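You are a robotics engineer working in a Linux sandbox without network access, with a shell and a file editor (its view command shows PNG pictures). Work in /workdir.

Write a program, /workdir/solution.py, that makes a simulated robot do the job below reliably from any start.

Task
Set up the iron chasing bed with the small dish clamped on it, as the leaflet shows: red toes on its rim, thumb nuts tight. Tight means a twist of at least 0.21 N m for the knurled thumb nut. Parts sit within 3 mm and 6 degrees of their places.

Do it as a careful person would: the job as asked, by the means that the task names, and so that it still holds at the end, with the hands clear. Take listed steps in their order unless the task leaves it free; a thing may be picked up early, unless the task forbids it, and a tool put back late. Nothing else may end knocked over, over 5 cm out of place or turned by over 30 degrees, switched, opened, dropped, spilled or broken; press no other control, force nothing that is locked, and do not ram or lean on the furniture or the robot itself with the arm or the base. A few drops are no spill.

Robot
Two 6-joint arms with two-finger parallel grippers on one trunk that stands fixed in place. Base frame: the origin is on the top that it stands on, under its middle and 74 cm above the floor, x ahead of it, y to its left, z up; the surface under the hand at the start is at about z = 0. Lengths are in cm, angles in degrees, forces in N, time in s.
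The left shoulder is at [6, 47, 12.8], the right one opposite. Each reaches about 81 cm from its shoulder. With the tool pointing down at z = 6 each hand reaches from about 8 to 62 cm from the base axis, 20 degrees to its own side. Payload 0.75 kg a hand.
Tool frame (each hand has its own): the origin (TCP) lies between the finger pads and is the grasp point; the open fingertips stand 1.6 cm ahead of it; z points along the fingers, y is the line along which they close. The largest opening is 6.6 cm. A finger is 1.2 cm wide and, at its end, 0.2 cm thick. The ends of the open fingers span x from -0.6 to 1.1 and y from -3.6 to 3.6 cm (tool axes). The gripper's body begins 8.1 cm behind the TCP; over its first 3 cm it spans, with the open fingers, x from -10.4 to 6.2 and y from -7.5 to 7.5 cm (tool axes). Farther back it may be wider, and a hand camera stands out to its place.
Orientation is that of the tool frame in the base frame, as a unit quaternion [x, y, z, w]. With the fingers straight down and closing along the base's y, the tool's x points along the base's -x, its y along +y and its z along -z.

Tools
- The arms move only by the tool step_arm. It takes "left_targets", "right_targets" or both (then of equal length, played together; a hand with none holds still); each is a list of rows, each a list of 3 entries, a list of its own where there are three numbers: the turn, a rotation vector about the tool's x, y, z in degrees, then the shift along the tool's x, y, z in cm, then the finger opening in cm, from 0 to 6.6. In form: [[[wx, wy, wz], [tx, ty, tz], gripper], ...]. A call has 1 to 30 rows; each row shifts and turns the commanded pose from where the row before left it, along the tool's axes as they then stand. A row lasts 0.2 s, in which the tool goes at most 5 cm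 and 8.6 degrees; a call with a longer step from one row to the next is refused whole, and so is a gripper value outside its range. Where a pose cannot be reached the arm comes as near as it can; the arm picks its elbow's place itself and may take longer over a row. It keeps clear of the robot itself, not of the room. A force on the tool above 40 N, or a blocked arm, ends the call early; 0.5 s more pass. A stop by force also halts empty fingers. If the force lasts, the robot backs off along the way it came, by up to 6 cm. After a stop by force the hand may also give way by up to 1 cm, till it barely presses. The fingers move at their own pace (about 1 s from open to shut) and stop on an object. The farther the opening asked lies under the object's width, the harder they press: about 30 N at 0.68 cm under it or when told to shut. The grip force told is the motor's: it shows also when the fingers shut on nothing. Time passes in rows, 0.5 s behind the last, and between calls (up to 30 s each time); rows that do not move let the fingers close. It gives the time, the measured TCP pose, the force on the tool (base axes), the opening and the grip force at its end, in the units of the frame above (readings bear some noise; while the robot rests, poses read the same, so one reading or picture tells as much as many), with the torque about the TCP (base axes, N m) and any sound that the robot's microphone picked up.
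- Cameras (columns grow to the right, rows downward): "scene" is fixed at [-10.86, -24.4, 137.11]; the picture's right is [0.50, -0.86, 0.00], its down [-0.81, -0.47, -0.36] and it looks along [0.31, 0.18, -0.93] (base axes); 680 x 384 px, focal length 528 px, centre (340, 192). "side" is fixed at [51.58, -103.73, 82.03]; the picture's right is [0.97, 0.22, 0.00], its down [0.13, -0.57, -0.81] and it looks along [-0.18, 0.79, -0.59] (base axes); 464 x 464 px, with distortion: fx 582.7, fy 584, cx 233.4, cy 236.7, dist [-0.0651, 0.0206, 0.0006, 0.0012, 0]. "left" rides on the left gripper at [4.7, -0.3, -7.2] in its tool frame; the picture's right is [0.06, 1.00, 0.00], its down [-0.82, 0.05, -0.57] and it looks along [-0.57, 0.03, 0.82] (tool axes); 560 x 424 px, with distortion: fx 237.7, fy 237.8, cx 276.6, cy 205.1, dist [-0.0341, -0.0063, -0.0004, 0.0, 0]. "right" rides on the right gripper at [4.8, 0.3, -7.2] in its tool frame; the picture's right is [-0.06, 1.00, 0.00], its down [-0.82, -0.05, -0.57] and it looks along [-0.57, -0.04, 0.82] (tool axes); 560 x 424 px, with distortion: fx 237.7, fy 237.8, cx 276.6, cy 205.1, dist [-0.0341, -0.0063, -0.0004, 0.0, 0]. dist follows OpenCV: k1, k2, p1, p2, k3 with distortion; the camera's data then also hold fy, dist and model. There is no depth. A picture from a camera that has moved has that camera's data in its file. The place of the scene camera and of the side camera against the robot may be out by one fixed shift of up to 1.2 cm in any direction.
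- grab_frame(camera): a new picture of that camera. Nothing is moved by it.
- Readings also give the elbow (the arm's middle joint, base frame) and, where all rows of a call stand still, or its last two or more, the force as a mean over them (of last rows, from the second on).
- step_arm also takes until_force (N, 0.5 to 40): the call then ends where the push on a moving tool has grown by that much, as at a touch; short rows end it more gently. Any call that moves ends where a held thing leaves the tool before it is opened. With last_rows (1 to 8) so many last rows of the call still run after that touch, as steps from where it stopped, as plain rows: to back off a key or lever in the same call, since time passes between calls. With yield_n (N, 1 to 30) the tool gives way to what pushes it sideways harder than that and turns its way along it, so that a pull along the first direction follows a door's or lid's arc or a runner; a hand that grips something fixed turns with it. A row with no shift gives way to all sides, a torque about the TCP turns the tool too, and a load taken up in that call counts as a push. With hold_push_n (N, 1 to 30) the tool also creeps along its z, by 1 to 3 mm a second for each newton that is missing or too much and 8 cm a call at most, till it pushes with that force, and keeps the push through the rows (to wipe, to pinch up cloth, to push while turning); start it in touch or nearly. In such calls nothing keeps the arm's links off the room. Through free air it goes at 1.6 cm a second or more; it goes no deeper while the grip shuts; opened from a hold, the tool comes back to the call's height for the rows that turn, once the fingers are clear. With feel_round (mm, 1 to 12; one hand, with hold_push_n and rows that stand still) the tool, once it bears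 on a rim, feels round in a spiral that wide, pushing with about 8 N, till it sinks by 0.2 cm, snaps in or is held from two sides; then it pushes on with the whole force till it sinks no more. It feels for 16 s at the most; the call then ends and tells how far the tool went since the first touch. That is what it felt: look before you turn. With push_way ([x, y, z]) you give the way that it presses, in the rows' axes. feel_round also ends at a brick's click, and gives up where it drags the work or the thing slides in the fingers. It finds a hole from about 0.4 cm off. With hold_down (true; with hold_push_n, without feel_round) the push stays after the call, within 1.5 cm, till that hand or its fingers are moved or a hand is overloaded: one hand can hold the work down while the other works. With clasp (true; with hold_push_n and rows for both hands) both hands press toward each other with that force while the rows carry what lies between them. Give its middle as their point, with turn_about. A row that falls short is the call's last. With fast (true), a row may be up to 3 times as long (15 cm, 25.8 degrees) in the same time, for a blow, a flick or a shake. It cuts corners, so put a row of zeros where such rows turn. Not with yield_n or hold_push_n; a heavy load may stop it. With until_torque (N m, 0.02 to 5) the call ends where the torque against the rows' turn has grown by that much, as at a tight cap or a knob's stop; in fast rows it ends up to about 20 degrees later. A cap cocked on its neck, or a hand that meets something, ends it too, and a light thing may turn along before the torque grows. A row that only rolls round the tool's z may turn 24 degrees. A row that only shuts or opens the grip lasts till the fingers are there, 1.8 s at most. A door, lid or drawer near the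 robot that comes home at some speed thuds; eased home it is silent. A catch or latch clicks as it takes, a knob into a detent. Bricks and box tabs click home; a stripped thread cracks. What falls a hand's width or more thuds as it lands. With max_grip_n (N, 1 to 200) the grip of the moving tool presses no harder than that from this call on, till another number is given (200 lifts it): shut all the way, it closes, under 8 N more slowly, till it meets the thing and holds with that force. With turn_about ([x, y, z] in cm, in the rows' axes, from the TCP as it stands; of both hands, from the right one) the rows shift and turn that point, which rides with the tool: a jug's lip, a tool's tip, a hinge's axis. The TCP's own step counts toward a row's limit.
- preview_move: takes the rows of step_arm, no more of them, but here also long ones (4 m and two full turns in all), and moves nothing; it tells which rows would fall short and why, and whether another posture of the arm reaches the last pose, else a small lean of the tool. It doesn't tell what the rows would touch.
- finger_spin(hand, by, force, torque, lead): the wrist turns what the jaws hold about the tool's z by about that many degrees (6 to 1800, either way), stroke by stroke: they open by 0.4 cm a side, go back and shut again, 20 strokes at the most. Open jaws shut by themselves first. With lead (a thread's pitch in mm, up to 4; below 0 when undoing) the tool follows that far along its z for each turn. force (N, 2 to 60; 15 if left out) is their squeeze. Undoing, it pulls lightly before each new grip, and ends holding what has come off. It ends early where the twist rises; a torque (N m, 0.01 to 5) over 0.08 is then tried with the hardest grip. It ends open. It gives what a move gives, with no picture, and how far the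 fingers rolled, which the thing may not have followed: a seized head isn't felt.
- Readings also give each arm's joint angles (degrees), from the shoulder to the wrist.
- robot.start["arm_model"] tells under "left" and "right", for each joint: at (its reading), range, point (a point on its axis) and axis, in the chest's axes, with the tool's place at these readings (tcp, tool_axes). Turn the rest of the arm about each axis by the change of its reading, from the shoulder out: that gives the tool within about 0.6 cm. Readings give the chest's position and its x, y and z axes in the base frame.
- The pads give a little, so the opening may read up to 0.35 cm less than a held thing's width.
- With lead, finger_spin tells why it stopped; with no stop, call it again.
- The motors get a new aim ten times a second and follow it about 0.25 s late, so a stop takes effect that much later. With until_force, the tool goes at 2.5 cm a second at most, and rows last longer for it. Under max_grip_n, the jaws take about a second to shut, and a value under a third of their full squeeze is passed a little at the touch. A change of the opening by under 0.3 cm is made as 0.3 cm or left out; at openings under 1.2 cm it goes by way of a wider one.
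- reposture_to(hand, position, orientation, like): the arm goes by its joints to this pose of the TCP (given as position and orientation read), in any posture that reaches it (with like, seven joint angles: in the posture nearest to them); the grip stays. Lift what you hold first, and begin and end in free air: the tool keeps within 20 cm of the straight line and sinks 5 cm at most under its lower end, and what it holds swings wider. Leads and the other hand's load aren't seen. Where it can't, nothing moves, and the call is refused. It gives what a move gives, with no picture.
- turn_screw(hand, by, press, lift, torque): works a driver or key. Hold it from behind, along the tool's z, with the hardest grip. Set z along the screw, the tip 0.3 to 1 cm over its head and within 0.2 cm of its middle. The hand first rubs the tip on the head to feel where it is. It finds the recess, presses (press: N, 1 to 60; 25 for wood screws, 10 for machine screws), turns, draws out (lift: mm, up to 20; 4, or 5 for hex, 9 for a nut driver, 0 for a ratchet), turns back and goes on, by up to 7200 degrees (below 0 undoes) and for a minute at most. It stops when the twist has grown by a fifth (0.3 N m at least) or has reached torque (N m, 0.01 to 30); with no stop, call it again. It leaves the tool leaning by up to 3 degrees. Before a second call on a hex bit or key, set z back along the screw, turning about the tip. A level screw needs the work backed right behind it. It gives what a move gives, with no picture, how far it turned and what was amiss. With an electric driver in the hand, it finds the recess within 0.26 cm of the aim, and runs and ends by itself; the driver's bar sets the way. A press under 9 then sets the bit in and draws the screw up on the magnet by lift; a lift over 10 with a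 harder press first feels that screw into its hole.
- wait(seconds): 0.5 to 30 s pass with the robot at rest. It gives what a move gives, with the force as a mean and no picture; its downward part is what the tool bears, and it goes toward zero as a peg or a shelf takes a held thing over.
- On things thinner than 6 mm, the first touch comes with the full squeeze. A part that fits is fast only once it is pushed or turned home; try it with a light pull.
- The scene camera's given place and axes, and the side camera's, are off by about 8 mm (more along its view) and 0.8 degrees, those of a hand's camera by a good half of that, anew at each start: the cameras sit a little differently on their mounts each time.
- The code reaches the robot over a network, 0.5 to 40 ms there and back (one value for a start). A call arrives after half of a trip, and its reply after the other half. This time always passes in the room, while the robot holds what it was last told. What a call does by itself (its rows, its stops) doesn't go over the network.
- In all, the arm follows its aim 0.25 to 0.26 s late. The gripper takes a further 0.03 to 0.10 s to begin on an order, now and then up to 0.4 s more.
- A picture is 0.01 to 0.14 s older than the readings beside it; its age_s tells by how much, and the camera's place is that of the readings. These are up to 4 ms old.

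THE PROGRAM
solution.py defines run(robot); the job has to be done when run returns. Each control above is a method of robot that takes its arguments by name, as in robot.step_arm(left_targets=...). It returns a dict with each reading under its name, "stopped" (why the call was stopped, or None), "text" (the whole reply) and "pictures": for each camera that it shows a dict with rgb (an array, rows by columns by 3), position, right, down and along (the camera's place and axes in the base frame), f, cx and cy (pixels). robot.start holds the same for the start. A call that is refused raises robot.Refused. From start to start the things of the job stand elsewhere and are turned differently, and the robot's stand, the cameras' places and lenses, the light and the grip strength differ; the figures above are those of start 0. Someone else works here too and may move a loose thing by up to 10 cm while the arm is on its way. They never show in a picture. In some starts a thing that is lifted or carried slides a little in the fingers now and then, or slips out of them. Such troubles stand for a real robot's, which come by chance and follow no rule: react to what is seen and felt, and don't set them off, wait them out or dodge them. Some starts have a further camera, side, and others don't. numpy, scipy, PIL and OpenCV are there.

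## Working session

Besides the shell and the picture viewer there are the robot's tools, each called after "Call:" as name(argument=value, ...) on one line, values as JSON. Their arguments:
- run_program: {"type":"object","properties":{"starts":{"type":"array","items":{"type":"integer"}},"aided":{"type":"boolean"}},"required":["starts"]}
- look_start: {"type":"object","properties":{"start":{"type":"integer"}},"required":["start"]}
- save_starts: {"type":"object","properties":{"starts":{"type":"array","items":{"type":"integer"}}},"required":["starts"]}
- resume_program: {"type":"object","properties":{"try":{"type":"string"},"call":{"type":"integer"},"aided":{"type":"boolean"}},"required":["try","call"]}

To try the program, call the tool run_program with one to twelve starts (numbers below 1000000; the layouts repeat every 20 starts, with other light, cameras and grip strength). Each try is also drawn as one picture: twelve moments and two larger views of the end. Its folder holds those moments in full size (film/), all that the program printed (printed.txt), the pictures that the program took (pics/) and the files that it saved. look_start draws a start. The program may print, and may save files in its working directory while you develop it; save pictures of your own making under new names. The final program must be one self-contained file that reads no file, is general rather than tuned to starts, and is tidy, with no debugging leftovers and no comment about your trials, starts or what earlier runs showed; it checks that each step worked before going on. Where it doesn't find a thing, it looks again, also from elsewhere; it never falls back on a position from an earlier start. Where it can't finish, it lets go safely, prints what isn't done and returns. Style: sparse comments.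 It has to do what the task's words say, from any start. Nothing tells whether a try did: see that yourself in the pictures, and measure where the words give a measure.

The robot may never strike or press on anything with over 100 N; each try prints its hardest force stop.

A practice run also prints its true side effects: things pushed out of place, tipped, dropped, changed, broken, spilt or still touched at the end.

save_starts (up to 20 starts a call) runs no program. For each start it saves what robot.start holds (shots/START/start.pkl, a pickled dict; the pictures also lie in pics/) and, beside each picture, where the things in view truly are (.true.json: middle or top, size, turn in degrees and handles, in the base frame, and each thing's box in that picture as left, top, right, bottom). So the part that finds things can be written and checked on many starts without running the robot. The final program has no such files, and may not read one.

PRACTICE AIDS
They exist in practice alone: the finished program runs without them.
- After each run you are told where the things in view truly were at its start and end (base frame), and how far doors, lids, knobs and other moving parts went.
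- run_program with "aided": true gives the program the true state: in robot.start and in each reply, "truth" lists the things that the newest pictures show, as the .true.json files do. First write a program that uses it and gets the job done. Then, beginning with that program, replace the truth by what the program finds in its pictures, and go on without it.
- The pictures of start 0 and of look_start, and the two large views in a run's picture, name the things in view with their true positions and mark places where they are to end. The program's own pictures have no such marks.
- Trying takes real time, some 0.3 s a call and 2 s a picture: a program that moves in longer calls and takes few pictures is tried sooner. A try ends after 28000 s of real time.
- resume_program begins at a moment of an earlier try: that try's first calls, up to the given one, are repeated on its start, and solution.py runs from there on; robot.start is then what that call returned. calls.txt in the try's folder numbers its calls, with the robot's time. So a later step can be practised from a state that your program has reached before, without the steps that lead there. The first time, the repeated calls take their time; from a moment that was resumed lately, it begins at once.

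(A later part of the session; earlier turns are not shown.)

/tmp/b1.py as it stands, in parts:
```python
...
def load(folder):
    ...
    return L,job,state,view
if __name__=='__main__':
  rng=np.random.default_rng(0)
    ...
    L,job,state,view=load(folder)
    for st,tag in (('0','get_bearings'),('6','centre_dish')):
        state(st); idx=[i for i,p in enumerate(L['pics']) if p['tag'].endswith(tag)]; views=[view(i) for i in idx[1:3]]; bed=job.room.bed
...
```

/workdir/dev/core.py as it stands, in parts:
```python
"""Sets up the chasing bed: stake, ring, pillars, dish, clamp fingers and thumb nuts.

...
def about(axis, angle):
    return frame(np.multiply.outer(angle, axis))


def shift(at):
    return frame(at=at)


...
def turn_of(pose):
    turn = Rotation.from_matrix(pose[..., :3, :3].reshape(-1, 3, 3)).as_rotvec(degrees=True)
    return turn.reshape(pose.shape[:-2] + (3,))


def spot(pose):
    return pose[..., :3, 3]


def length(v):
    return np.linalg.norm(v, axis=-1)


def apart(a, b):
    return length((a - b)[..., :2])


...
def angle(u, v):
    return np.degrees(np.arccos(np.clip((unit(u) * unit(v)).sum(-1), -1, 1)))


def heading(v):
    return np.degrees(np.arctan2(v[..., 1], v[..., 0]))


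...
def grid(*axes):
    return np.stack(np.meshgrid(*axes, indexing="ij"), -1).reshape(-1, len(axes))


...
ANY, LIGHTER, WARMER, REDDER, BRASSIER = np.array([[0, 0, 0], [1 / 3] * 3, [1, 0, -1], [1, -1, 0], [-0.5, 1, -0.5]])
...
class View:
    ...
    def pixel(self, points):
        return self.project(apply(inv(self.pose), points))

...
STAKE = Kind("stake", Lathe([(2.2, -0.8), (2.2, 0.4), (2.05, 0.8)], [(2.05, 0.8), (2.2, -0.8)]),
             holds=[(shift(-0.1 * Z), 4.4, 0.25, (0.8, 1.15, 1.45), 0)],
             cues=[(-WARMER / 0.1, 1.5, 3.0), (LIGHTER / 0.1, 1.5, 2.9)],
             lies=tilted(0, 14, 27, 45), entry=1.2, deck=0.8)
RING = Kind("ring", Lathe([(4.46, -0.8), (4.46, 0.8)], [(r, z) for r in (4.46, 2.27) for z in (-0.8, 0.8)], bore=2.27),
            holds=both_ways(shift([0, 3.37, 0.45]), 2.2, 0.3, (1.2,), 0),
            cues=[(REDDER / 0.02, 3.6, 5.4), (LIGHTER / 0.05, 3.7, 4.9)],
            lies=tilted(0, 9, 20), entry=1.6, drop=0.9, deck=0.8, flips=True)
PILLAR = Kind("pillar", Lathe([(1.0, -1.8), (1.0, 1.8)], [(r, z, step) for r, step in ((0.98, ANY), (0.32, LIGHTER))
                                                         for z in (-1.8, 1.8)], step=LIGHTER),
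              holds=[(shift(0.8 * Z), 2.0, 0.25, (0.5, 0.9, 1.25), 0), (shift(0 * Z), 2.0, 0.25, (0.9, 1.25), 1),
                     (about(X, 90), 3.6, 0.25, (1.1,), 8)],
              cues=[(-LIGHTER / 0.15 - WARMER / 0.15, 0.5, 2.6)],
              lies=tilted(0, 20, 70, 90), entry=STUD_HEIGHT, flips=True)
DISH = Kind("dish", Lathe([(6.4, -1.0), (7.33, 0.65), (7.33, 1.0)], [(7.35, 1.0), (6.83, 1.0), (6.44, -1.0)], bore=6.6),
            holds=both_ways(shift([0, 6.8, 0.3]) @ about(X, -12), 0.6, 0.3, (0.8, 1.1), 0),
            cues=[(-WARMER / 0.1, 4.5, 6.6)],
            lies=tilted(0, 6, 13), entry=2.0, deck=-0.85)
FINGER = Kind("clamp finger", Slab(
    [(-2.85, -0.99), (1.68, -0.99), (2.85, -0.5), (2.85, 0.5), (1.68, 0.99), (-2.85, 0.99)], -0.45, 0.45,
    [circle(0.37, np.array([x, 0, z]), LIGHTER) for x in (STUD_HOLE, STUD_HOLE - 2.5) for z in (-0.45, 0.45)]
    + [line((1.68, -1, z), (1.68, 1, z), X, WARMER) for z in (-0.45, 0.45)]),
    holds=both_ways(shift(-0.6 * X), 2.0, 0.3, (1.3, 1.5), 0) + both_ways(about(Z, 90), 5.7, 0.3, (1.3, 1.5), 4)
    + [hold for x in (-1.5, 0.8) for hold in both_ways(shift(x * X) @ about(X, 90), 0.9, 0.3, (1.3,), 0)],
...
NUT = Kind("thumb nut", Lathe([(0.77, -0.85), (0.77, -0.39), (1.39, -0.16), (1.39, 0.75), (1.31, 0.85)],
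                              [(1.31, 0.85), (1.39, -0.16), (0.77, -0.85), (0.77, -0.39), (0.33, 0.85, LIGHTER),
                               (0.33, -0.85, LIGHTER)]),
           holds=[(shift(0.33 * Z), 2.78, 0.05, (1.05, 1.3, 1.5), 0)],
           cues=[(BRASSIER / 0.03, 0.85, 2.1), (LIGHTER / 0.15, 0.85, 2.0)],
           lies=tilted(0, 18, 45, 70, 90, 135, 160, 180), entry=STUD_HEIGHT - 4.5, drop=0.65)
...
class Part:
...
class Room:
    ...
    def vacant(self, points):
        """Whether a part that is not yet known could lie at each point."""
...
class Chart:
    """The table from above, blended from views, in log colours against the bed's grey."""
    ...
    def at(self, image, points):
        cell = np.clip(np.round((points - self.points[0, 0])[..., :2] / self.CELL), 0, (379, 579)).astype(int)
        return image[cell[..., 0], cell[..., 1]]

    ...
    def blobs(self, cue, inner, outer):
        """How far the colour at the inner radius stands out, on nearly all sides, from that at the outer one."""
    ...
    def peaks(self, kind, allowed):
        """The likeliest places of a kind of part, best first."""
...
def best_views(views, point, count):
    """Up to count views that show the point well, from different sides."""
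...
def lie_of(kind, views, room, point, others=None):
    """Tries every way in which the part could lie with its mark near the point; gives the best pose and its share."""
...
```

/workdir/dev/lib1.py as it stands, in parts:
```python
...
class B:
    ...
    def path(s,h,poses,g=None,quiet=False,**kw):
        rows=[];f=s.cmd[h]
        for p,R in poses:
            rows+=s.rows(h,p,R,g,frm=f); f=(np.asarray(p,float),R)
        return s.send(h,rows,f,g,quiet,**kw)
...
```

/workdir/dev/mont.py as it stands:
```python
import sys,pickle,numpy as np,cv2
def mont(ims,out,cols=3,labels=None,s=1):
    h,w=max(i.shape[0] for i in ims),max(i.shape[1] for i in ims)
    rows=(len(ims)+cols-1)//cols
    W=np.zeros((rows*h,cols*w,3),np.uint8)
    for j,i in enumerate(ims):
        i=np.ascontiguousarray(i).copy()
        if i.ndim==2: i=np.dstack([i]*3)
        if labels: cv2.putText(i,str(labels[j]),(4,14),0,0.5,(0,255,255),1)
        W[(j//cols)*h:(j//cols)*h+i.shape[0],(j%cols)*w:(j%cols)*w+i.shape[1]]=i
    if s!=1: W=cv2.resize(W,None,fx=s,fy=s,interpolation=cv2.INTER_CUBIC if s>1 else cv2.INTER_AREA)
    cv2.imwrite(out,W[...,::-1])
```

```bash
cd /workdir; sed -n 797,865p dev/core.py
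```

```text
        self.fixed = [(self.post, np.eye(4))] + [(self.foot, shift(a.shoulder * [1, 1, 0])) for a in arms]
        self.bed = self.board = self.leaflet = None
        self.parts, self.floor, self.sheet, self.failed_grips = [], TALLEST, Leaflet(), []

    def solids(self, without=None):
        solids = self.fixed + [(p.shape, p.pose) for p in self.parts if p is not without]
        if self.bed is not None:
            solids += [(Bed.disc, self.bed)] + [(pin, self.bed @ shift(foot)) for pin, foot in Bed().pins]
        return solids + [(s, pose) for s, pose in ((BOARD, self.board), (self.sheet, self.leaflet)) if pose is not None]

    def ground(self, points):
        """The height of what a part would come to lie on."""
        height = BED_TOP * (apart(points, spot(self.bed)) < 12.1)
        if self.board is not None:
            height = np.maximum(height, BOARD_TOP * (abs(apply(inv(self.board), points)[..., :2]) < (15, 38)).all(-1))
        for part in self.parts:
            if part.placed and part.kind.deck is not None:
                height = np.maximum(height, part.covers(points) * (part.pose[2, 3] + part.kind.deck))
        return height

    def seats_near(self, kind, point, within):
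        return [seat for each, seat in seats(self.bed) if each is kind and apart(spot(seat), point) < within]

    def vacant(self, points):
        """Whether a part that is not yet known could lie at each point."""
        beyond, low = apply(inv(self.leaflet), points), points * [1, 1, 0] + Z
        vacant = (beyond[..., 0] < -0.5) | (abs(beyond[..., 1]) > 21.5 + beyond[..., 0])
        vacant &= (abs(points[..., 0] - 33) < 31) & (abs(points[..., 1]) < 54)
        for shape, pose in self.fixed:
            vacant &= shape.gap(apply(inv(pose), low)) > 0.7
        for part in self.parts:
            if not (part.placed and part.kind.deck is not None):
                vacant &= ~part.covers(points, 0.75)
        return vacant

    def admits(self, shape, pose, without=None):
        """Whether a part could be there without cutting into another."""
        return all(length(spot(pose) - spot(part.pose)) > 1.2 * (part.shape is shape)
                   and shape.gap(apply(inv(pose) @ part.pose, part.shape.rims[:, :3])).min() > -0.35
                   for part in self.parts if part is not without)

    def gap(self, points, radii, without=None):
        gap = (points[..., 2] - radii).min(-1) - self.floor
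        flat = points.reshape(-1, 3)
        for shape, pose in self.solids(without):
            near = length(flat[:, :2] - pose[:2, 3]) < shape.radius + 7
            if near.any():
                each = np.full(len(flat), 9.0)
                each[near] = shape.gap(apply(inv(pose), flat[near]))
                gap = np.minimum(gap, (each.reshape(points.shape[:-1]) - radii).min(-1))
        return gap

    def clearance(self, arm, q, tools, opening, without=None, carried=None):
        points = apply(tools, self.points + np.multiply.outer(opening, self.spread))
        gap = self.gap(points, self.radii, without)
        if carried is not None:
            gap = np.minimum(gap, self.gap(apply(tools @ carried, without.shape.hull), 0.4, without))
        wrist = spot(tools) - arm.hand * tools[:, :3, 2]
        elbow = arm.shoulder + arm.upper * (about(Z, q[:, 0]) @ about(Y, q[:, 1]))[:, :3, 2]
        along = unit(elbow - wrist)[:, None]
        housing = points[:, -6:] - wrist[:, None]
        off_forearm = length(housing - np.maximum((housing * along).sum(-1, keepdims=True), 0) * along).min(1) - 4.8
        gap = np.minimum(gap, self.gap(wrist[:, None] + along * np.array([[6], [13], [20]]), 3.5, without))
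        out = radial(q[:, 0])
        rear = arm.shoulder - out * (arm.upper * np.sin(np.radians(11.2 - q[:, 1])) + 3.5)[:, None]
        walls = np.minimum(np.minimum(59.5 - abs(rear[:, 1]) - 5 * abs(out[:, 0]), rear[:, 0] + 14),
                           59 - (abs(points[..., 1]) + self.radii).max(1))
        off_barred = length((q[:, None] - arm.barred) * [0.3, 1, 1, 0.4, 0.6, 0.3]).min(1, initial=99) / 2.5 - 2.5
        return np.min([gap, off_forearm, walls, off_barred], 0)
```

```bash
cd /workdir; cat > /tmp/c1.py <<'E'
import sys; sys.path.insert(0,'/tmp'); sys.path.insert(0,'/workdir/dev')
from b1 import *
from mont import mont
folder,st,kindn,n0,n1=sys.argv[1],sys.argv[2],sys.argv[3],int(sys.argv[4]),int(sys.argv[5])
L,job,state,view=load(folder); state(st); room=job.room
kind=globals()[kindn]
room.parts=[p for p in room.parts if p.placed or p.kind is not kind]
idx=[i for i,p in enumerate(L['pics']) if n0<p['n']<=n1 and 'survey' in p['tag']]
print(len(idx),[L['pics'][i]['n'] for i in idx])
views=[view(i) for i in idx]
chart=Chart(views,room,1.3)
allowed=room.vacant(chart.points)
sc=[chart.blobs(*c)*allowed for c in kind.cues]
score=np.max(sc,0)
for peak in islice(chart.peaks(kind,allowed),14):
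    seen=best_views(views,peak,4); r=lie_of(kind,seen,room,peak) if seen else None
    print(peak,[round(float(chart.at(s,peak)),1) for s in sc],len(seen),(spot(r[0]),round(r[1],2),round(angle(r[0][:3,2],Z))) if r else None)
im=np.uint8(np.clip((np.exp(chart.colour+job.right.grey)-10)*chart.seen[...,None],0,255))
mont([im[::-1,::-1],np.uint8(np.clip(score*40,0,255))[::-1,::-1]],'/tmp/chart.png',1,s=1.6)
E
python3 /tmp/c1.py 027_start361 11 NUT 775 830
```

```text
15 [778, 781, 784, 787, 790, 793, 796, 801, 804, 807, 810, 813, 817, 821, 824]
[37.4  -0.2   5.52] [3.3, -2.0] 4 (array([39.72,  2.17,  8.25]), np.float64(0.57), 3)
[37.2   4.    5.77] [2.7, -1.0] 3 (array([39.7 ,  2.14,  8.29]), np.float64(0.55), 4)
[35.8  -2.2   5.47] [2.0, -1.4] 4 (array([37.38, -0.4 ,  5.79]), np.float64(0.39), 122)
[36.8   5.6   5.36] [1.7, -1.2] 3 (array([37.13,  4.39,  5.79]), np.float64(0.3), 72)
[25.8  11.4   6.01] [-0.7, 1.5] 3 (array([27.03,  9.54,  8.24]), np.float64(0.59), 5)
[30.6  -4.    5.59] [1.4, -0.6] 3 (array([32.21, -4.03,  6.06]), np.float64(0.29), 89)
[33.6   8.4   5.28] [1.4, -0.9] 4 (array([33.37,  8.97,  6.05]), np.float64(0.27), 97)
[35.6   7.    5.36] [1.4, -0.9] 3 (array([36.9 ,  5.39,  5.78]), np.float64(0.3), 91)
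[29.4  8.8  5.7] [1.2, -0.9] 3 (array([27.02,  9.53,  8.25]), np.float64(0.59), 4)
[36.8   1.4   6.13] [1.2, -1.0] 3 (array([39.72,  2.15,  8.28]), np.float64(0.57), 4)
[31.    8.8   5.34] [1.2, -0.5] 4 (array([29.48,  9.71,  5.12]), np.float64(0.26), 88)
[26.6  6.8  5.8] [1.1, -0.2] 4 (array([27.03,  9.52,  8.25]), np.float64(0.59), 4)
[26.2  -7.    6.23] [-0.1, 1.1] 4 (array([26.29, -5.45,  8.87]), np.float64(0.25), 100)
[34.4 -3.2  5.5] [1.1, -0.6] 3 (array([35.25, -2.69,  5.76]), np.float64(0.29), 95)
```

View /tmp/chart.png

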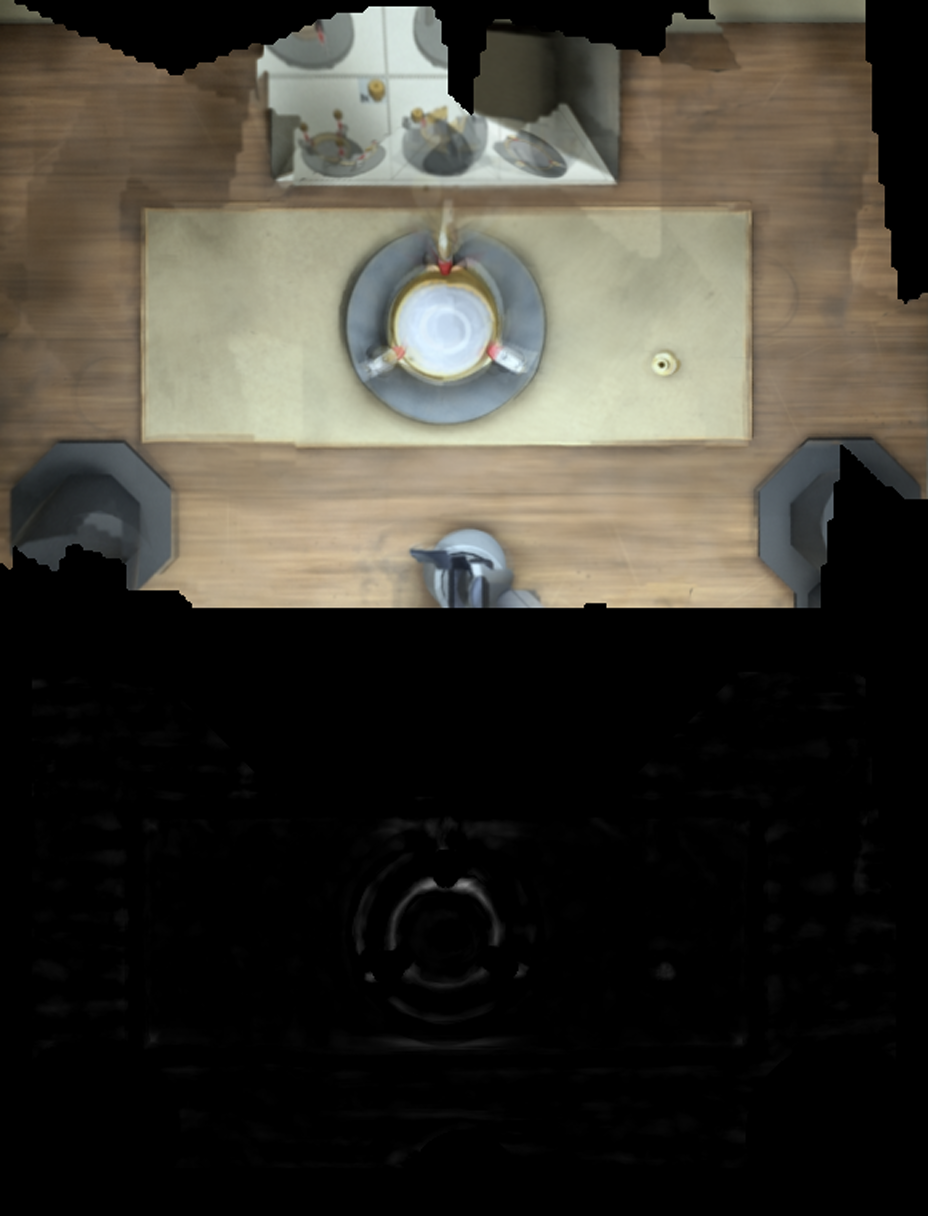

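```bash
cd /workdir; grep -n "INJECTED DROP of pillar at \[32.5" -A12 runs/027_start352/log.txt | cut -c1-160; grep -n "INJECTED DROP of stake" -A12 runs/027_start353/log.txt | cut -c1-160; grep -n "INJECTED DROP of thumb" -A24 runs/027_start355/log.txt | cut -c1-160;  grep -n "INJECTED DROP of thumb nut at \[ 29" -A24 runs/027_start360/log.txt | cut -c1-160
cat > /tmp/c2.py <<'E'
import sys; sys.path.insert(0,'/tmp'); sys.path.insert(0,'/workdir/dev')
from b1 import *
from mont import mont
ims=[]
for folder,name,p0 in (('027_start352','pillar',[37.2,38,3.1]),('027_start353','stake',[39.8,-10.2,2.5])):
    L,job,state,view=load(folder); state('end')
    idx=list(range(len(L['pics'])))[-60:]
    vs=best_views([view(i) for i in idx],np.array(p0),3)
    print([t for t in L['pics'][-3]['truth'] if name in t['name']], [ (p.kind.name,spot(p.pose)) for p in job.room.parts])
    for v in vs:
        u=v.pixel(np.array([p0]))[0].astype(int); im=np.pad(np.uint8(v.image),((90,90),(90,90),(0,0)))
        ims.append(im[u[1]:u[1]+180,u[0]:u[0]+180])
mont(ims,'/tmp/m.png',3,s=2)
E
python3 /tmp/c2.py
```

```text
116:INJECTED DROP of pillar at [32.5 36.6 13.2]
117-  430 lie_of pillar [50.7  48.84  1.1 ] sh 0.20 T[13.88 10.2  -2.  ] tilt 90/180
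118-  430 take_stock missing [('pillar', 1)] cpu 83
119-  488 lie_of pillar [40.49 25.09  2.35] sh 0.20 T[ 9.43  4.87 -2.25] tilt 78/180
120-  496 lie_of pillar [ 53.18 -12.29   1.65] sh 0.16 T[  9.39 -25.45  -2.95] tilt 61/0
121-  496 take_stock missing [('pillar', 1)] cpu 94
122-no pillar was found
123-  514 take_stock missing [('pillar', 1)] cpu 96
124-  569 lie_of pillar [40.49 25.35  4.57] sh 0.19 T[ 9.42  5.12 -0.03] tilt 18/180
125-  575 lie_of pillar [42.05 25.84  2.15] sh 0.23 T[10.99  5.62 -2.45] tilt 84/180
126-  581 lie_of pillar [36.35 27.6   2.39] sh 0.21 T[ 5.29  7.38 -2.21] tilt 78/180
127-  587 lie_of pillar [45.2  23.8   1.87] sh 0.22 T[ 1.4  10.64 -2.73] tilt 97/0
128-  587 take_stock missing [('pillar', 1)] cpu 109
12:INJECTED DROP of stake at [ 37.5 -10.4  14.7]
13-  135 take_stock missing [('stake', 1)] cpu 26
14-  182 take_stock missing [('stake', 1)] cpu 39
15-no stake was found
16-  201 lie_of stake [42.55 -3.84  3.23] sh 0.29 T[2.88 6.14 0.73] tilt 49/159
17-  201 take_stock missing [('stake', 1)] cpu 41
18-  248 lie_of pillar [23.33 38.13  2.94] sh 0.66 T[-0.2  -0.1   0.14] tilt 1/0
19-  248 take_stock missing [('stake', 1)] cpu 55
20-no stake was found
21-  267 lie_of stake [42.39 -3.77  3.31] sh 0.28 T[2.71 6.22 0.81] tilt 48/159
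22-  267 take_stock missing [('stake', 1)] cpu 57
23-  308 take_stock missing [('stake', 1)] cpu 70
24-no stake was found
205:INJECTED DROP of thumb nut at [19.2 -7.  13.7]
206-  672 lie_of thumb nut [34.1  -2.4   6.06] sh 0.29 T[14.93  4.52  4.16] tilt 71/0
207-  678 lie_of thumb nut [35.4  -1.63  5.9 ] sh 0.30 T[16.23  5.29  4.  ] tilt 91/0
208-  684 lie_of thumb nut [26.82 -1.07  8.04] sh 0.35 T[7.65 5.85 6.14] tilt 95/0
209-  684 take_stock missing [('thumb nut', 1)] cpu 97
210-  740 lie_of thumb nut [41.46  3.74  9.13] sh 0.35 T[22.29 10.66  7.23] tilt 90/0
211-  746 lie_of thumb nut [44.96  3.34  3.94] sh 0.29 T[25.79 10.26  2.04] tilt 68/0
212-  752 lie_of thumb nut [36.68 -1.42  5.91] sh 0.34 T[17.51  5.5   4.01] tilt 94/0
213-  758 lie_of thumb nut [35.17 -2.61  5.88] sh 0.27 T[16.    4.31  3.98] tilt 92/0
214-  764 lie_of thumb nut [32.74  9.78  5.73] sh 0.23 T[13.56 16.71  3.83] tilt 88/0
215-  764 take_stock missing [('thumb nut', 1)] cpu 108
216-  770 lie_of thumb nut [19.16 -7.    1.89] sh 0.67 T[-0.01 -0.08 -0.01] tilt 2/0
217-  770 choose thumb nut left cost 0.1 final True open 4.4 tilt 0->0 from [19.16 -7.    1.89] to [39.96  3.55  8.8 ] q [-51.  56.  34.  -3.  89.   7.]
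218-  774 refit sh 0.56 d [ 0.01  0.03 -0.03]
219-  778 pick held 2.52 F 33.4
220-  781 in_hand sh 0.60 d [0.17 0.01 0.05] [-0.   1.4  0. ] op 2.5 T[-0.1   0.17  0.05] tilt 2/1
221-  781 refit sh 0.52 d [ 0.06 -0.    0.01]
222-  782 slide miss [-0.03  0.03  0.26] z 11.48
223-  787 settle miss [-0.04  0.    0.1 ]
224-  788 slide miss [-0.06  0.1   0.39] z 10.41
225-  789 in_hand sh 0.74 d [-0.06 -0.01  0.05] [ 0.2  0.4 -0. ] op 2.5 T[-0.08  0.1   0.02] tilt 1/0
226-  789 refit sh 0.49 d [ 0.04 -0.01 -0.  ]
227-  792 refit sh 0.53 d [0.04 0.   0.01]
228-  792 misplacement 1 off [ 0.03 -0.02  0.15] turn 2.0 sh 0.58 seat-T[-0.1   0.05  0.  ] tilt 0/0
229-  795 refit sh 0.55 d [ 0.01 -0.07  0.11]
310:INJECTED DROP of thumb nut at [ 29.  -20.2  12.4]
311-  1193 lie_of thumb nut [36.77 -4.81  7.25] sh 0.30 T[ -0.66 -12.64  -0.95] tilt 73/0
312-  1199 lie_of thumb nut [35.63 -4.68  8.06] sh 0.25 T[ -1.8  -12.51  -0.14] tilt 95/0
313-  1199 take_stock missing [('thumb nut', 1)] cpu 183
314-  1251 lie_of thumb nut [33.02 -3.    8.03] sh 0.22 T[ -4.42 -10.83  -0.17] tilt 90/0
315-  1251 take_stock missing [('thumb nut', 1)] cpu 189
316-no thumb nut was found
317-  1258 check_bed [38.43  1.57  2.8 ] [ 0.    0.   -2.82]
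318-  1272 take_stock missing [] cpu 196
319-  1278 lie_of thumb nut [ 28.88 -20.28   1.93] sh 0.68 T[-1.32  0.97  0.03] tilt 1/0
320-  1278 choose thumb nut right cost 0.0 final True open 4.4 tilt 0->0 from [ 28.88 -20.28   1.93] to [33.88 -5.48  8.8 ] q [56. 42. 58. -1. 80.  1.]
321-  1282 refit sh 0.66 d [ 0.02  0.04 -0.07]
322-  1286 pick held 2.71 F 30.5
323-  1289 in_hand sh 0.77 d [ 0.04 -0.    0.  ] [-0.   0.2  0. ] op 2.71 T[-2.03  1.14 -0.01] tilt 0/0
324-  1289 refit sh 0.64 d [-0.08 -0.02  0.02]
325-  1290 slide miss [ 0.03 -0.03  0.01] z 11.14
326-  1290 settle miss [ 0.03 -0.03  0.01]
327-  1291 slide miss [-0.02 -0.01  0.33] z 10.26
328-  1292 in_hand sh 0.77 d [ 0.   -0.   -0.01] [-0.1 -0.2  0. ] op 2.71 T[-2.06  1.2   0.02] tilt 0/0
329-  1292 refit sh 0.63 d [-0.1  -0.03  0.03]
330-  1295 refit sh 0.50 d [-0.04 -0.02  0.04]
331-  1295 misplacement 1 off [0.01 0.02 0.04] turn 0.9 sh 0.65 seat-T[-1.94  1.22 -0.  ] tilt 0/0
332-  1298 refit sh 0.72 d [-0.09 -0.02  0.07]
333-  1299 reach_nut right span 140
334-  1309 settle miss [0.11 0.22 0.06]
[{'name': 'clamp pillar', 'centre': [43.7, 12.4, 4.6], 'size': [2.0, 2.0, 3.6], 'yaw': 9.0, 'tilt': 0, 'foot_top_z': [2.8, 6.5]}, {'name': 'clamp pillar', 'centre': [31.1, 19.7, 4.6], 'size': [2.0, 2.0, 3.6], 'yaw': -6.0, 'tilt': 180, 'foot_top_z': [2.8, 6.5]}, {'name': 'clamp pillar', 'centre': [37.2, 38.0, 3.1], 'size': [2.0, 2.0, 3.6], 'yaw': -28.0, 'tilt': 180, 'foot_top_z': [1.3, 5.0]}] [('ring', array([35.4, 13.1,  3.6])), ('pillar', array([43.79, 13.26,  4.6 ])), ('stake', array([35.4, 13.1,  3.6])), ('pillar', array([31.06, 20.3 ,  4.6 ])), ('dish', array([37.78, 37.46,  1.97])), ('clamp finger', array([ 46.71, -25.55,   1.38])), ('clamp finger', array([ 48.23, -19.59,   1.55])), ('clamp finger', array([ 36.19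, -23.79,   1.43])), ('thumb nut', array([ 29.16, -29.39,   0.97])), ('thumb nut', array([22.14, -5.56,  1.84])), ('thumb nut', array([ 17.53, -20.72,   0.85]))]
[{'name': 'round steel stake', 'centre': [39.8, -10.2, 2.5], 'size': [4.4, 4.4, 1.6], 'yaw': 176.0, 'tilt': 159, 'foot_top_z': [0.7, 4.3]}] [('dish', array([35.72, 39.67,  1.97])), ('clamp finger', array([ 29.43, -12.91,   1.54])), ('clamp finger', array([ 30.69, -28.35,   1.21])), ('clamp finger', array([ 38.26, -28.04,   1.39])), ('ring', array([39.88, -9.97,  1.95])), ('pillar', array([23.38, 38.22,  2.76])), ('pillar', array([18.77, 32.91,  2.73])), ('pillar', array([17.81, 44.21,  2.81])), ('thumb nut', array([ 18.02, -26.19,   1.87])), ('thumb nut', array([ 13.39, -18.22,   0.81])), ('thumb nut', array([10.99, -8.4 ,  0.91]))]
```

View /tmp/m.png

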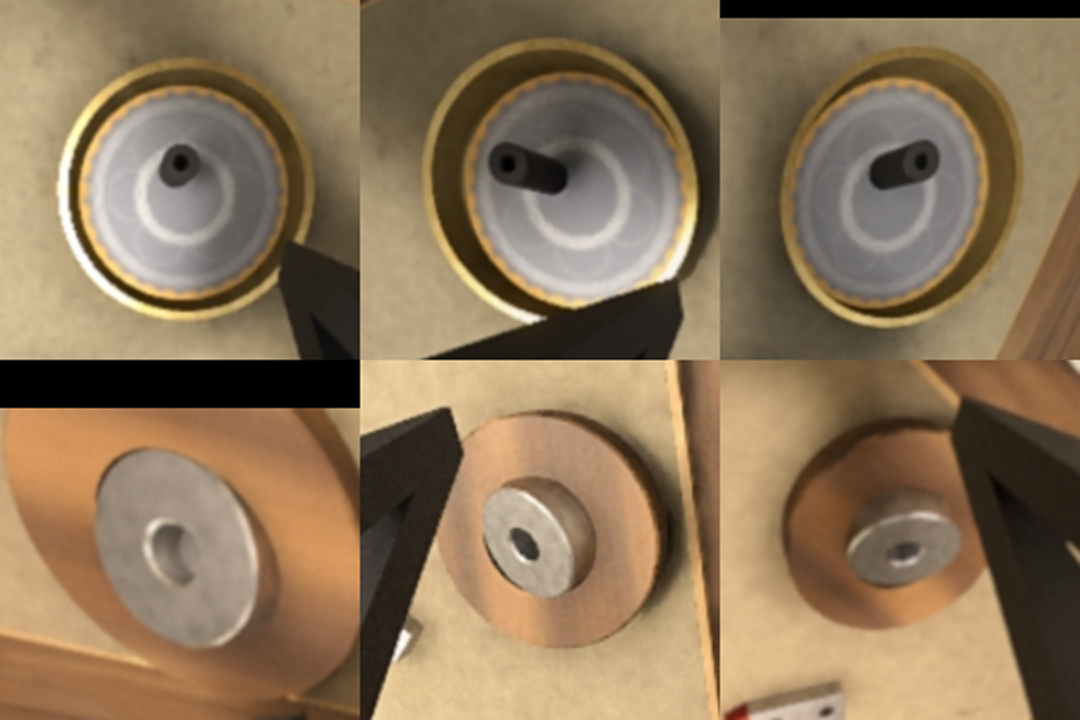

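```bash
cd /workdir; cp -r dev/src dev/old/src_v4; ls runs | sed 's/_.*//' | uniq -c | tail -12; ls runs/*/log.pkl | wc -l
cat > /tmp/c3.py <<'E'
# collects charts of all searches with the true places
import sys,os; sys.path.insert(0,'/tmp')
from b1 import *
NAMES={'stake':STAKE,'ring':RING,'pillar':PILLAR,'dish':DISH,'finger':FINGER,'nut':NUT}
def world(job,tb,t):
    c,yaw=tb; d=(turn_of(job.room.bed)[2]-(yaw+90)+60)%120-60
    return shift(spot(job.room.bed)*[1,1,0])@about(Z,d)@shift(np.array(t['centre'])-c*[1,1,0])@about(Z,t['yaw'])
def searches(folder):
    L,job,state,view=load(folder); P=L['pics']; groups=[]
    for i,p in enumerate(P):
        if p['tag'].endswith('take_stock/survey'):
            if groups and groups[-1][-1]==i-1: groups[-1].append(i)
            else: groups.append([i])
    names=[k for k in L['states'] if k!='end']
    for g in groups:
        n=P[g[0]]['n']; before=[k for k in names if L['states'][k]['n']<=n]
        st=before[-1] if before else names[0]; state(st)
        if not before: g=[i for i in range(g[0]) if 'get_bearings' in P[i]['tag']][1:]+g
        truth={}
        for i in g:
            for t in P[i]['truth'] or []: truth[(t['name'],tuple(np.round(np.array(t['centre'])/1.5)))]=t
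        bt=[t for t in truth.values() if 'chasing bed' in t['name']]; tb=L['states'][st]['tb']
        if bt and apart(np.array(bt[-1]['centre']),tb[0])>0.6: continue
        things=[(NAMES[t['name'].split()[-1]],world(job,tb,t),t['tilt']) for t in truth.values() if t['name'].split()[-1] in NAMES]
        things=[(k,p,t) for k,p,t in things if not any(q.placed and q.kind is k and length(spot(q.pose)-spot(p))<1.2 for q in job.room.parts)]
        yield job,st,n,[view(i) for i in g],things
if __name__=='__main__':
    os.makedirs('/tmp/charts',exist_ok=True)
    for folder in sys.argv[1:]:
        try:
            for j,(job,st,n,views,things) in enumerate(searches(folder)):
                if j>7: break
                room=job.room; room.parts=[p for p in room.parts if p.placed]; chart=Chart(views,room,1.3)
                for k,p,t in things:
                    if k not in (NUT,): 
                        q=Part(k,p); room.parts.append(q)
                np.savez_compressed(f'/tmp/charts/{folder}_{n}.npz',colour=np.float16(chart.colour),seen=chart.seen,z=np.float16(chart.points[...,2]),allowed=room.vacant(chart.points),bed=room.bed,st=int(st),nuts=np.array([[*spot(p),t,len(best_views(views,spot(p),4))] for k,p,t in things if k is NUT]).reshape(-1,5))
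        except Exception as e: print(folder,repr(e))
E
F=$(ls -d runs/02[1-7]_*/log.pkl | cut -d/ -f2); echo $F | wc -w; echo $F | tr ' ' '\n' | OMP_NUM_THREADS=1 timeout 560 xargs -P2 -n4 python3 /tmp/c3.py; ls /tmp/charts | wc -l
```

```text
      6 016
      1 017
     12 018
     12 019
      1 020
      1 021
     12 022
      1 023
     12 024
      1 025
     12 026
     12 027
91
49
209
```

```bash
cd /workdir; cat > /tmp/c4.py <<'E'
import sys; sys.path.insert(0,'/tmp')
from b1 import *
def odd(chart):
    img=np.uint8(np.clip(chart.colour*80+100,0,255))
    dev=length((np.float32(img)-cv2.medianBlur(img,27))/80)
    return cv2.GaussianBlur(dev,(0,0),4)*cv2.erode(np.uint8(chart.seen),np.ones((15,15)))
def peaks(chart,score,r=1.6,n=12,thr=1):
    score=score.copy(); out=[]
    while score.max()>thr and len(out)<n:
        p=chart.points.reshape(-1,3)[score.argmax()]; out.append((p,score.max())); score[apart(chart.points,p)<r]=0
    return out
R=[]
for f in sorted(glob.glob('/tmp/charts/*.npz')):
    d=np.load(f); c=Chart.__new__(Chart); c.points=grid(np.arange(-4,72,.2),np.arange(-58,58,.2),[0.0]).reshape(380,580,3); c.colour=np.float32(d['colour']); c.seen=d['seen']
    nuts=[n for n in d['nuts'] if n[4]>=2 and c.at(d['allowed'],n[:3])]
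    if not nuts: continue
    S=np.array([c.blobs(*NUT.cues[0]),c.blobs(*NUT.cues[1]),c.blobs(-LIGHTER/0.1,0,0.85),odd(c)/0.1])*d['allowed']
    onbed=apart(c.points,spot(d['bed']))<14.5
    false=np.all([apart(c.points,n[:3])>2.5 for n in d['nuts']],0)
    for n in nuts:
        near=apart(c.points,n[:3])<1.2
        R.append((f[12:-4],int(d['st']),n,S[:,near].max(1),S[:,false&~onbed].max(1),S[:,false&onbed].max(1),bool(c.at(onbed,n[:3]))))
pickle.dump(R,open('/tmp/R.pkl','wb'))
print(len(R))
R.sort(key=lambda r:r[3][:2].max())
for r in R[:45]: print(r[0],r[1],r[2],'true',r[3],'off',r[4],'on',r[5],r[6])
print(np.percentile([r[3] for r in R],[1,5,25,50],axis=0)); print(np.percentile([r[4] for r in R],[50,75,95],axis=0))
E
time python3 /tmp/c4.py
```

```text
294
022_start308_871 1 [ 23.51 -12.36   1.9    0.     3.  ] true [0.55 0.25 1.05 4.66] off [3.47 1.55 5.33 9.09] on [1.39 1.42 2.14 9.09] False
022_start308_751 1 [ 23.51 -12.36   1.9    0.     3.  ] true [0.56 0.22 1.16 4.64] off [3.53 1.8  5.4  9.6 ] on [1.19 1.43 2.11 9.27] False
022_start308_561 1 [ 23.51 -12.36   1.9    0.     3.  ] true [0.62 0.24 1.24 4.61] off [3.35 1.78 5.39 9.72] on [1.23 1.62 2.22 9.85] False
026_start348_294 4 [ 22.4  -14.93   1.9    0.     4.  ] true [ 0.62 -0.25  2.25  3.06] off [0.71 1.75 2.79 7.83] on [1.07 1.75 3.57 7.65] False
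022_start308_812 1 [ 23.51 -12.36   1.9    0.     3.  ] true [0.62 0.2  1.16 4.69] off [3.53 1.81 5.18 9.66] on [1.27 1.89 2.92 9.66] False
022_start308_616 1 [ 23.51 -12.36   1.9    0.     3.  ] true [0.65 0.25 0.94 4.52] off [3.52 1.46 5.75 9.52] on [1.3  1.44 1.98 8.71] False
027_start361_765 11 [ 26.29 -24.96   1.9  180.     4.  ] true [0.58 0.69 2.65 2.46] off [0.45 0.84 2.21 4.34] on [2.8  1.57 2.63 6.83] False
027_start356_377 3 [ 23.35 -27.37   1.9    0.     4.  ] true [0.72 0.44 1.2  3.29] off [0.63 2.06 2.14 8.03] on [0.78 1.47 2.63 4.7 ] False
027_start356_71 0 [ 23.35 -27.37   1.9    0.     4.  ] true [0.73 0.3  1.   3.3 ] off [ 0.75  2.7   4.76 10.28] on [0.55 0.89 1.7  3.56] False
027_start361_882 11 [ 26.29 -24.96   1.9  180.     2.  ] true [0.86 0.58 3.65 2.85] off [0.56 1.21 2.3  5.39] on [3.23 1.17 3.67 6.17] False
026_start348_541 7 [ 22.4  -14.93   1.9    0.     3.  ] true [0.94 0.12 1.81 3.05] off [0.57 0.77 2.74 5.46] on [ 1.92  1.92  6.46 13.19] False
026_start348_73 0 [ 22.4  -14.93   1.9    0.     4.  ] true [ 0.99 -0.28  1.36  3.05] off [ 0.9   1.34  5.21 10.25] on [0.53 0.89 1.82 3.01] False
026_start348_827 10 [ 24.56 -31.32   1.9    0.     4.  ] true [0.48 1.06 1.09 2.81] off [0.5  1.22 2.61 6.21] on [2.12 2.18 3.93 8.38] False
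027_start356_447 3 [ 23.35 -27.37   1.9    0.     3.  ] true [1.09 0.16 0.7  2.5 ] off [0.46 1.74 1.92 6.62] on [0.92 1.47 2.52 6.63] False
024_start336_745 10 [ 23.14 -27.52   1.9    0.     2.  ] true [1.04 1.14 2.72 3.61] off [0.78 1.21 1.93 5.69] on [ 2.57  1.53  6.54 10.8 ] False
027_start353_126 0 [ 17.66 -26.16   1.9    0.     3.  ] true [1.17 1.19 1.07 4.9 ] off [0.74 1.99 2.65 6.59] on [0.72 0.51 2.05 3.23] False
027_start360_615 9 [ 26.54 -24.11   1.9    0.     3.  ] true [0.23 1.22 2.09 4.44] off [0.6  0.54 1.58 7.33] on [2.31 2.09 4.31 9.92] False
026_start349_70 0 [ 20.3  -31.09   1.9    0.     4.  ] true [1.23 0.97 0.69 2.77] off [1.42 1.15 5.56 6.69] on [0.6  0.92 1.34 3.38] False
022_start306_71 0 [ 24.81 -26.73   1.9    0.     3.  ] true [0.8  1.26 2.62 5.87] off [0.94 1.58 2.71 6.61] on [0.62 1.11 1.52 4.3 ] False
027_start360_71 0 [ 25.7  -18.81   1.9    0.     4.  ] true [1.27 1.21 1.81 3.35] off [0.61 1.42 3.62 9.19] on [0.74 0.94 1.64 4.43] False
026_start343_71 0 [ 26.33 -29.93   1.9    0.     4.  ] true [0.76 1.28 2.1  5.68] off [0.66 1.17 3.73 7.71] on [0.54 1.11 1.21 3.87] False
026_start344_70 0 [ 25.96 -12.26   1.9    0.     4.  ] true [1.27 1.32 1.83 3.41] off [0.62 1.22 3.02 6.55] on [0.54 0.97 1.52 3.73] False
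026_start349_172 1 [ 20.3  -31.09   1.9    0.     2.  ] true [0.78 1.34 2.16 4.04] off [1.15 0.85 2.5  6.2 ] on [0.83 0.95 3.63 5.92] False
026_start348_559 7 [ 24.56 -31.32   1.9    0.     3.  ] true [0.71 1.35 0.73 4.  ] off [0.47 1.11 3.   6.26] on [ 1.9   1.75  4.19 10.97] False
024_start328_72 0 [ 24.45 -31.41   1.9    0.     2.  ] true [0.7  1.36 0.8  3.89] off [0.74 1.19 2.87 7.95] on [0.58 1.37 1.73 4.86] False
027_start353_270 0 [ 17.66 -26.16   1.9    0.     4.  ] true [0.59 1.39 0.41 3.95] off [0.64 1.87 2.15 5.31] on [0.67 0.68 1.83 3.43] False
027_start360_213 2 [ 25.7  -18.81   1.9    0.     2.  ] true [0.67 1.4  3.33 4.3 ] off [1.19 1.29 6.28 9.09] on [1.   1.47 1.89 4.81] False
027_start360_71 0 [ 26.54 -24.11   1.9    0.     3.  ] true [1.41 1.08 1.32 4.66] off [0.61 1.42 3.62 9.19] on [0.74 0.94 1.64 4.43] False
027_start353_204 0 [ 17.66 -26.16   1.9    0.     3.  ] true [0.81 1.41 0.45 4.02] off [1.04 1.91 2.84 5.31] on [0.69 1.12 2.46 4.06] False
026_start348_827 10 [ 17.8  -16.65   1.9    0.     4.  ] true [1.15 1.42 0.44 3.3 ] off [0.5  1.22 2.61 6.21] on [2.12 2.18 3.93 8.38] False
027_start354_739 11 [ 20.88 -22.73   1.9    0.     3.  ] true [1.44 1.34 2.27 4.52] off [0.44 0.76 3.44 6.35] on [ 3.51  2.49  6.07 13.83] False
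024_start320_71 0 [ 25.68 -18.77   1.9    0.     4.  ] true [0.95 1.45 0.89 3.52] off [0.7  1.41 2.59 8.64] on [0.93 0.82 1.4  4.22] False
027_start360_615 9 [ 19.82 -33.26   0.9    0.     3.  ] true [0.67 1.47 1.41 3.7 ] off [0.6  0.54 1.58 7.33] on [2.31 2.09 4.31 9.92] False
026_start340_815 10 [ 25.78 -26.12   1.9  180.     2.  ] true [1.48 1.37 2.33 4.45] off [0.43 1.34 3.22 7.88] on [ 1.8   1.85  7.86 11.26] False
027_start360_615 9 [ 25.79 -18.71   1.9    0.     2.  ] true [0.15 1.5  1.18 5.26] off [0.6  0.54 1.58 7.33] on [2.31 2.09 4.31 9.92] False
027_start356_207 1 [ 23.35 -27.37   1.9    0.     2.  ] true [1.5  0.01 1.6  1.95] off [0.57 2.01 3.13 8.17] on [0.54 1.15 2.9  4.42] False
027_start356_377 3 [ 25.51 -21.19   1.9    0.     4.  ] true [1.53 0.14 1.2  2.39] off [0.63 2.06 2.14 8.03] on [0.78 1.47 2.63 4.7 ] False
027_start362_75 0 [ 20.16 -22.58   1.9    0.     4.  ] true [1.48 1.53 0.78 3.5 ] off [0.84 1.72 2.92 9.41] on [0.61 1.03 1.37 4.79] False
027_start354_72 0 [ 20.68 -23.13   1.9    0.     4.  ] true [1.54 0.86 0.78 2.72] off [0.69 1.62 1.86 9.54] on [0.53 0.76 1.33 3.02] False
024_start338_70 0 [ 20.54 -16.11   1.    11.     3.  ] true [1.56 1.28 1.21 5.27] off [0.92 0.94 4.38 8.31] on [0.8  1.04 1.3  3.22] False
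027_start355_687 9 [ 17.1  -28.02   1.9    0.     4.  ] true [1.42 1.7  1.07 4.83] off [0.41 1.21 2.27 7.6 ] on [2.7  3.14 3.23 8.82] False
024_start336_745 10 [ 25.1  -21.54   1.9    0.     2.  ] true [1.28 1.7  2.16 4.31] off [0.78 1.21 1.93 5.69] on [ 2.57  1.53  6.54 10.8 ] False
024_start323_71 0 [ 26.24 -30.22   1.9    0.     4.  ] true [0.77 1.7  0.23 4.54] off [0.56 1.4  2.66 7.34] on [0.62 1.02 1.41 4.01] False
026_start342_675 9 [ 28.3  -13.04   1.9  180.     4.  ] true [1.73 0.05 2.71 3.99] off [0.57 0.92 2.46 8.1 ] on [3.06 1.83 3.26 7.77] False
022_start306_71 0 [ 26.99 -20.63   1.9    0.     3.  ] true [0.88 1.75 0.98 6.89] off [0.94 1.58 2.71 6.61] on [0.62 1.11 1.52 4.3 ] False
[[ 0.19 -0.78  0.31  2.46]
 [ 0.61 -0.31  0.68  3.01]
 [ 1.54  0.83  1.23  4.11]
 [ 2.59  1.83  1.8   4.88]]
[[ 0.66  1.34  2.93  7.87]
 [ 0.81  1.74  3.69  9.05]
 [ 1.24  2.06  5.21 10.73]]
real	1m42.666s
user	1m40.867s
sys	0m0.958s
```

```bash
cd /workdir; cat > /tmp/c5.py <<'E'
import sys; sys.path.insert(0,'/tmp')
from b1 import *
def dev(chart,k=27,cap=0.4):
    img=np.uint8(np.clip(chart.colour*80+100,0,255))
    return np.minimum(length((np.float32(img)-cv2.medianBlur(img,k))/80),cap)
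def bl(c,im,inner,outer,w=0.45):
    n=int(outer/0.2)+4; cells=grid(*[np.arange(-n,n+1)*.2]*2).reshape(2*n+1,2*n+1,2); st=[]
    for side in range(8):
        sector=np.round(heading(cells)/45)%8==side
        a,b=((abs(length(cells)-r)<w)&sector for r in(inner,outer))
        st.append(cv2.filter2D(np.float32(im),-1,np.float32(a/a.sum()-b/b.sum())))
    return np.sort(st,0)[1:4].mean(0)*cv2.erode(np.uint8(c.seen),np.ones((9,9)))
def rank(c,score,p,zone):
    score=score*zone; k=0
    while score.max()>0 and k<15:
        q=c.points.reshape(-1,3)[score.argmax()]
        if apart(q,p)<1.5: return k,score.max()
        k+=1; score[apart(c.points,q)<1.6]=0
    return 15,0
R=[]
for f in sorted(glob.glob('/tmp/charts/*.npz'))[int(sys.argv[1])::2]:
    d=np.load(f); c=Chart.__new__(Chart); c.points=grid(np.arange(-4,72,.2),np.arange(-58,58,.2),[0.0]).reshape(380,580,3); c.colour=np.float32(d['colour']); c.seen=d['seen']
    nuts=[n for n in d['nuts'] if n[4]>=2 and c.at(d['allowed'],n[:3])]
    if not nuts: continue
    D=dev(c); D2=dev(c,cap=0.25); D3=dev(c,35,0.25)
    S=np.array([np.maximum(c.blobs(*NUT.cues[0]),c.blobs(*NUT.cues[1])),bl(c,D,1.0,2.6)/.05,bl(c,D2,1.0,2.6)/.05,bl(c,D2,0.7,2.6,0.7)/.05,bl(c,D3,0.8,3.0,0.7)/.05])*d['allowed']
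    onbed=apart(c.points,spot(d['bed']))<14.5
    false=np.all([apart(c.points,n[:3])>2.5 for n in d['nuts']],0)
    for n in nuts:
        near=apart(c.points,n[:3])<1.2
        R.append((f[12:-4],int(d['st']),n,S[:,near].max(1),S[:,false&~onbed].max(1),S[:,false&onbed].max(1),bool(c.at(onbed,n[:3]))))
pickle.dump(R,open(f'/tmp/R{sys.argv[1]}.pkl','wb'))
E
OMP_NUM_THREADS=1 python3 /tmp/c5.py 0 & OMP_NUM_THREADS=1 python3 /tmp/c5.py 1; wait; python3 - <<'E'
import pickle,numpy as np
np.set_printoptions(precision=2,suppress=True,linewidth=190)
R=pickle.load(open('/tmp/R0.pkl','rb'))+pickle.load(open('/tmp/R1.pkl','rb'))
R.sort(key=lambda r:r[3][0])
for r in R[:26]: print(r[0],r[1],'true',r[3],'off',r[4],'on',r[5],r[6])
print(np.percentile([r[3] for r in R],[0,1,5,25,50],axis=0)); print(np.percentile([r[4] for r in R],[50,75,95],axis=0)); print(np.mean([r[3]>r[4] for r in R],0))
E
```

```text
022_start308_871 1 true [0.55 1.45 0.8  1.26 1.61] off [3.47 6.51 3.57 3.52 3.71] on [1.42 2.97 1.6  1.94 2.37] False
022_start308_751 1 true [0.56 1.27 0.67 1.25 1.6 ] off [3.53 6.49 3.58 3.43 3.66] on [1.43 2.69 1.94 2.06 2.32] False
022_start308_561 1 true [0.62 1.3  0.69 1.11 1.51] off [3.35 6.58 3.62 3.53 3.74] on [1.62 2.74 1.77 1.94 2.26] False
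026_start348_294 4 true [0.62 4.16 2.85 2.49 3.35] off [1.75 3.35 2.69 2.81 2.76] on [1.75 3.56 2.1  2.24 2.37] False
022_start308_812 1 true [0.62 1.66 1.1  1.69 1.69] off [3.53 6.48 3.7  3.71 3.71] on [1.89 2.37 1.72 1.95 2.21] False
022_start308_616 1 true [0.65 1.17 0.62 1.14 1.58] off [3.52 6.69 3.71 3.53 3.63] on [1.44 2.44 1.88 1.68 2.12] False
027_start361_765 11 true [0.69 2.58 2.07 1.91 2.59] off [0.84 2.97 2.4  2.65 3.2 ] on [2.8  2.83 1.6  1.74 1.77] False
027_start356_377 3 true [0.72 1.73 1.14 1.1  1.36] off [2.06 3.21 2.57 2.86 3.14] on [1.47 3.87 2.   2.34 2.31] False
027_start356_71 0 true [0.73 1.44 0.79 0.66 0.83] off [2.7  3.88 2.53 2.67 3.02] on [0.89 3.22 2.11 2.36 2.68] False
027_start361_882 11 true [0.86 2.96 2.38 2.24 2.64] off [1.21 3.44 2.62 2.83 2.78] on [3.23 3.42 1.49 1.89 1.84] False
026_start348_541 7 true [0.94 2.86 1.85 1.8  1.8 ] off [0.77 3.6  2.28 2.39 2.92] on [1.92 3.32 1.81 2.1  2.29] False
026_start348_73 0 true [0.99 4.13 2.79 2.33 2.8 ] off [1.34 2.88 2.68 2.55 3.51] on [0.89 2.6  1.7  2.06 2.29] False
026_start348_827 10 true [1.06 2.83 2.23 2.21 1.96] off [1.22 3.76 2.27 2.45 3.2 ] on [2.18 3.43 2.41 2.6  2.31] False
027_start356_447 3 true [1.09 1.59 0.93 0.98 0.79] off [1.74 2.91 2.38 2.67 2.91] on [1.47 4.61 2.01 2.14 2.51] False
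024_start336_745 10 true [1.14 2.76 1.92 1.99 1.15] off [1.21 5.12 2.72 2.77 3.35] on [2.57 4.43 2.89 3.21 3.17] False
027_start353_126 0 true [1.19 4.23 2.06 2.17 2.31] off [1.99 3.21 1.95 2.08 2.45] on [0.72 2.13 2.09 2.26 2.54] False
027_start360_615 9 true [1.22 6.14 3.88 3.81 3.72] off [0.6  3.59 2.77 2.91 3.61] on [2.31 3.81 2.1  2.56 3.04] False
026_start349_70 0 true [1.23 3.64 2.75 2.63 2.66] off [1.42 4.46 2.91 3.01 2.36] on [0.92 1.92 1.71 2.01 2.35] False
022_start306_71 0 true [1.26 4.33 2.23 2.23 1.47] off [1.58 3.94 2.53 2.45 2.78] on [1.11 2.43 1.88 2.15 2.02] False
027_start360_71 0 true [1.27 3.19 2.03 1.95 1.87] off [1.42 5.12 3.1  3.1  2.85] on [0.94 2.28 2.16 2.62 3.05] False
026_start343_71 0 true [1.28 3.68 1.89 2.12 2.4 ] off [1.17 4.1  2.78 2.85 3.15] on [1.11 2.21 1.71 2.04 2.3 ] False
026_start344_70 0 true [1.32 4.52 3.04 2.81 3.31] off [1.22 3.44 2.38 2.61 2.88] on [0.97 2.24 1.64 2.17 2.36] False
026_start349_172 1 true [1.34 5.16 3.39 3.09 2.72] off [1.15 2.75 2.25 2.59 2.64] on [0.95 2.62 1.79 2.06 2.17] False
026_start348_559 7 true [1.35 3.44 1.98 2.06 2.58] off [1.11 3.97 2.89 2.9  3.28] on [1.9  2.95 1.65 1.85 2.11] False
024_start328_72 0 true [1.36 4.18 2.38 2.08 2.14] off [1.19 3.46 2.   2.3  3.19] on [1.37 2.13 2.02 2.34 2.49] False
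027_start353_270 0 true [1.39 2.98 1.95 2.09 1.99] off [1.87 3.44 2.41 2.7  3.06] on [0.68 2.34 1.85 2.27 2.46] False
[[ 0.55  0.62  0.3   0.49 -0.02]
 [ 0.62  1.27  0.67  0.93  0.58]
 [ 1.17  1.98  1.1   1.25  1.18]
 [ 2.25  3.24  1.78  1.81  1.87]
 [ 3.03  4.03  2.21  2.24  2.33]]
[[1.39 3.74 2.59 2.77 2.92]
 [1.77 4.1  2.77 2.95 3.15]
 [2.33 5.07 3.1  3.3  3.47]]
[0.89 0.54 0.33 0.25 0.23]
```

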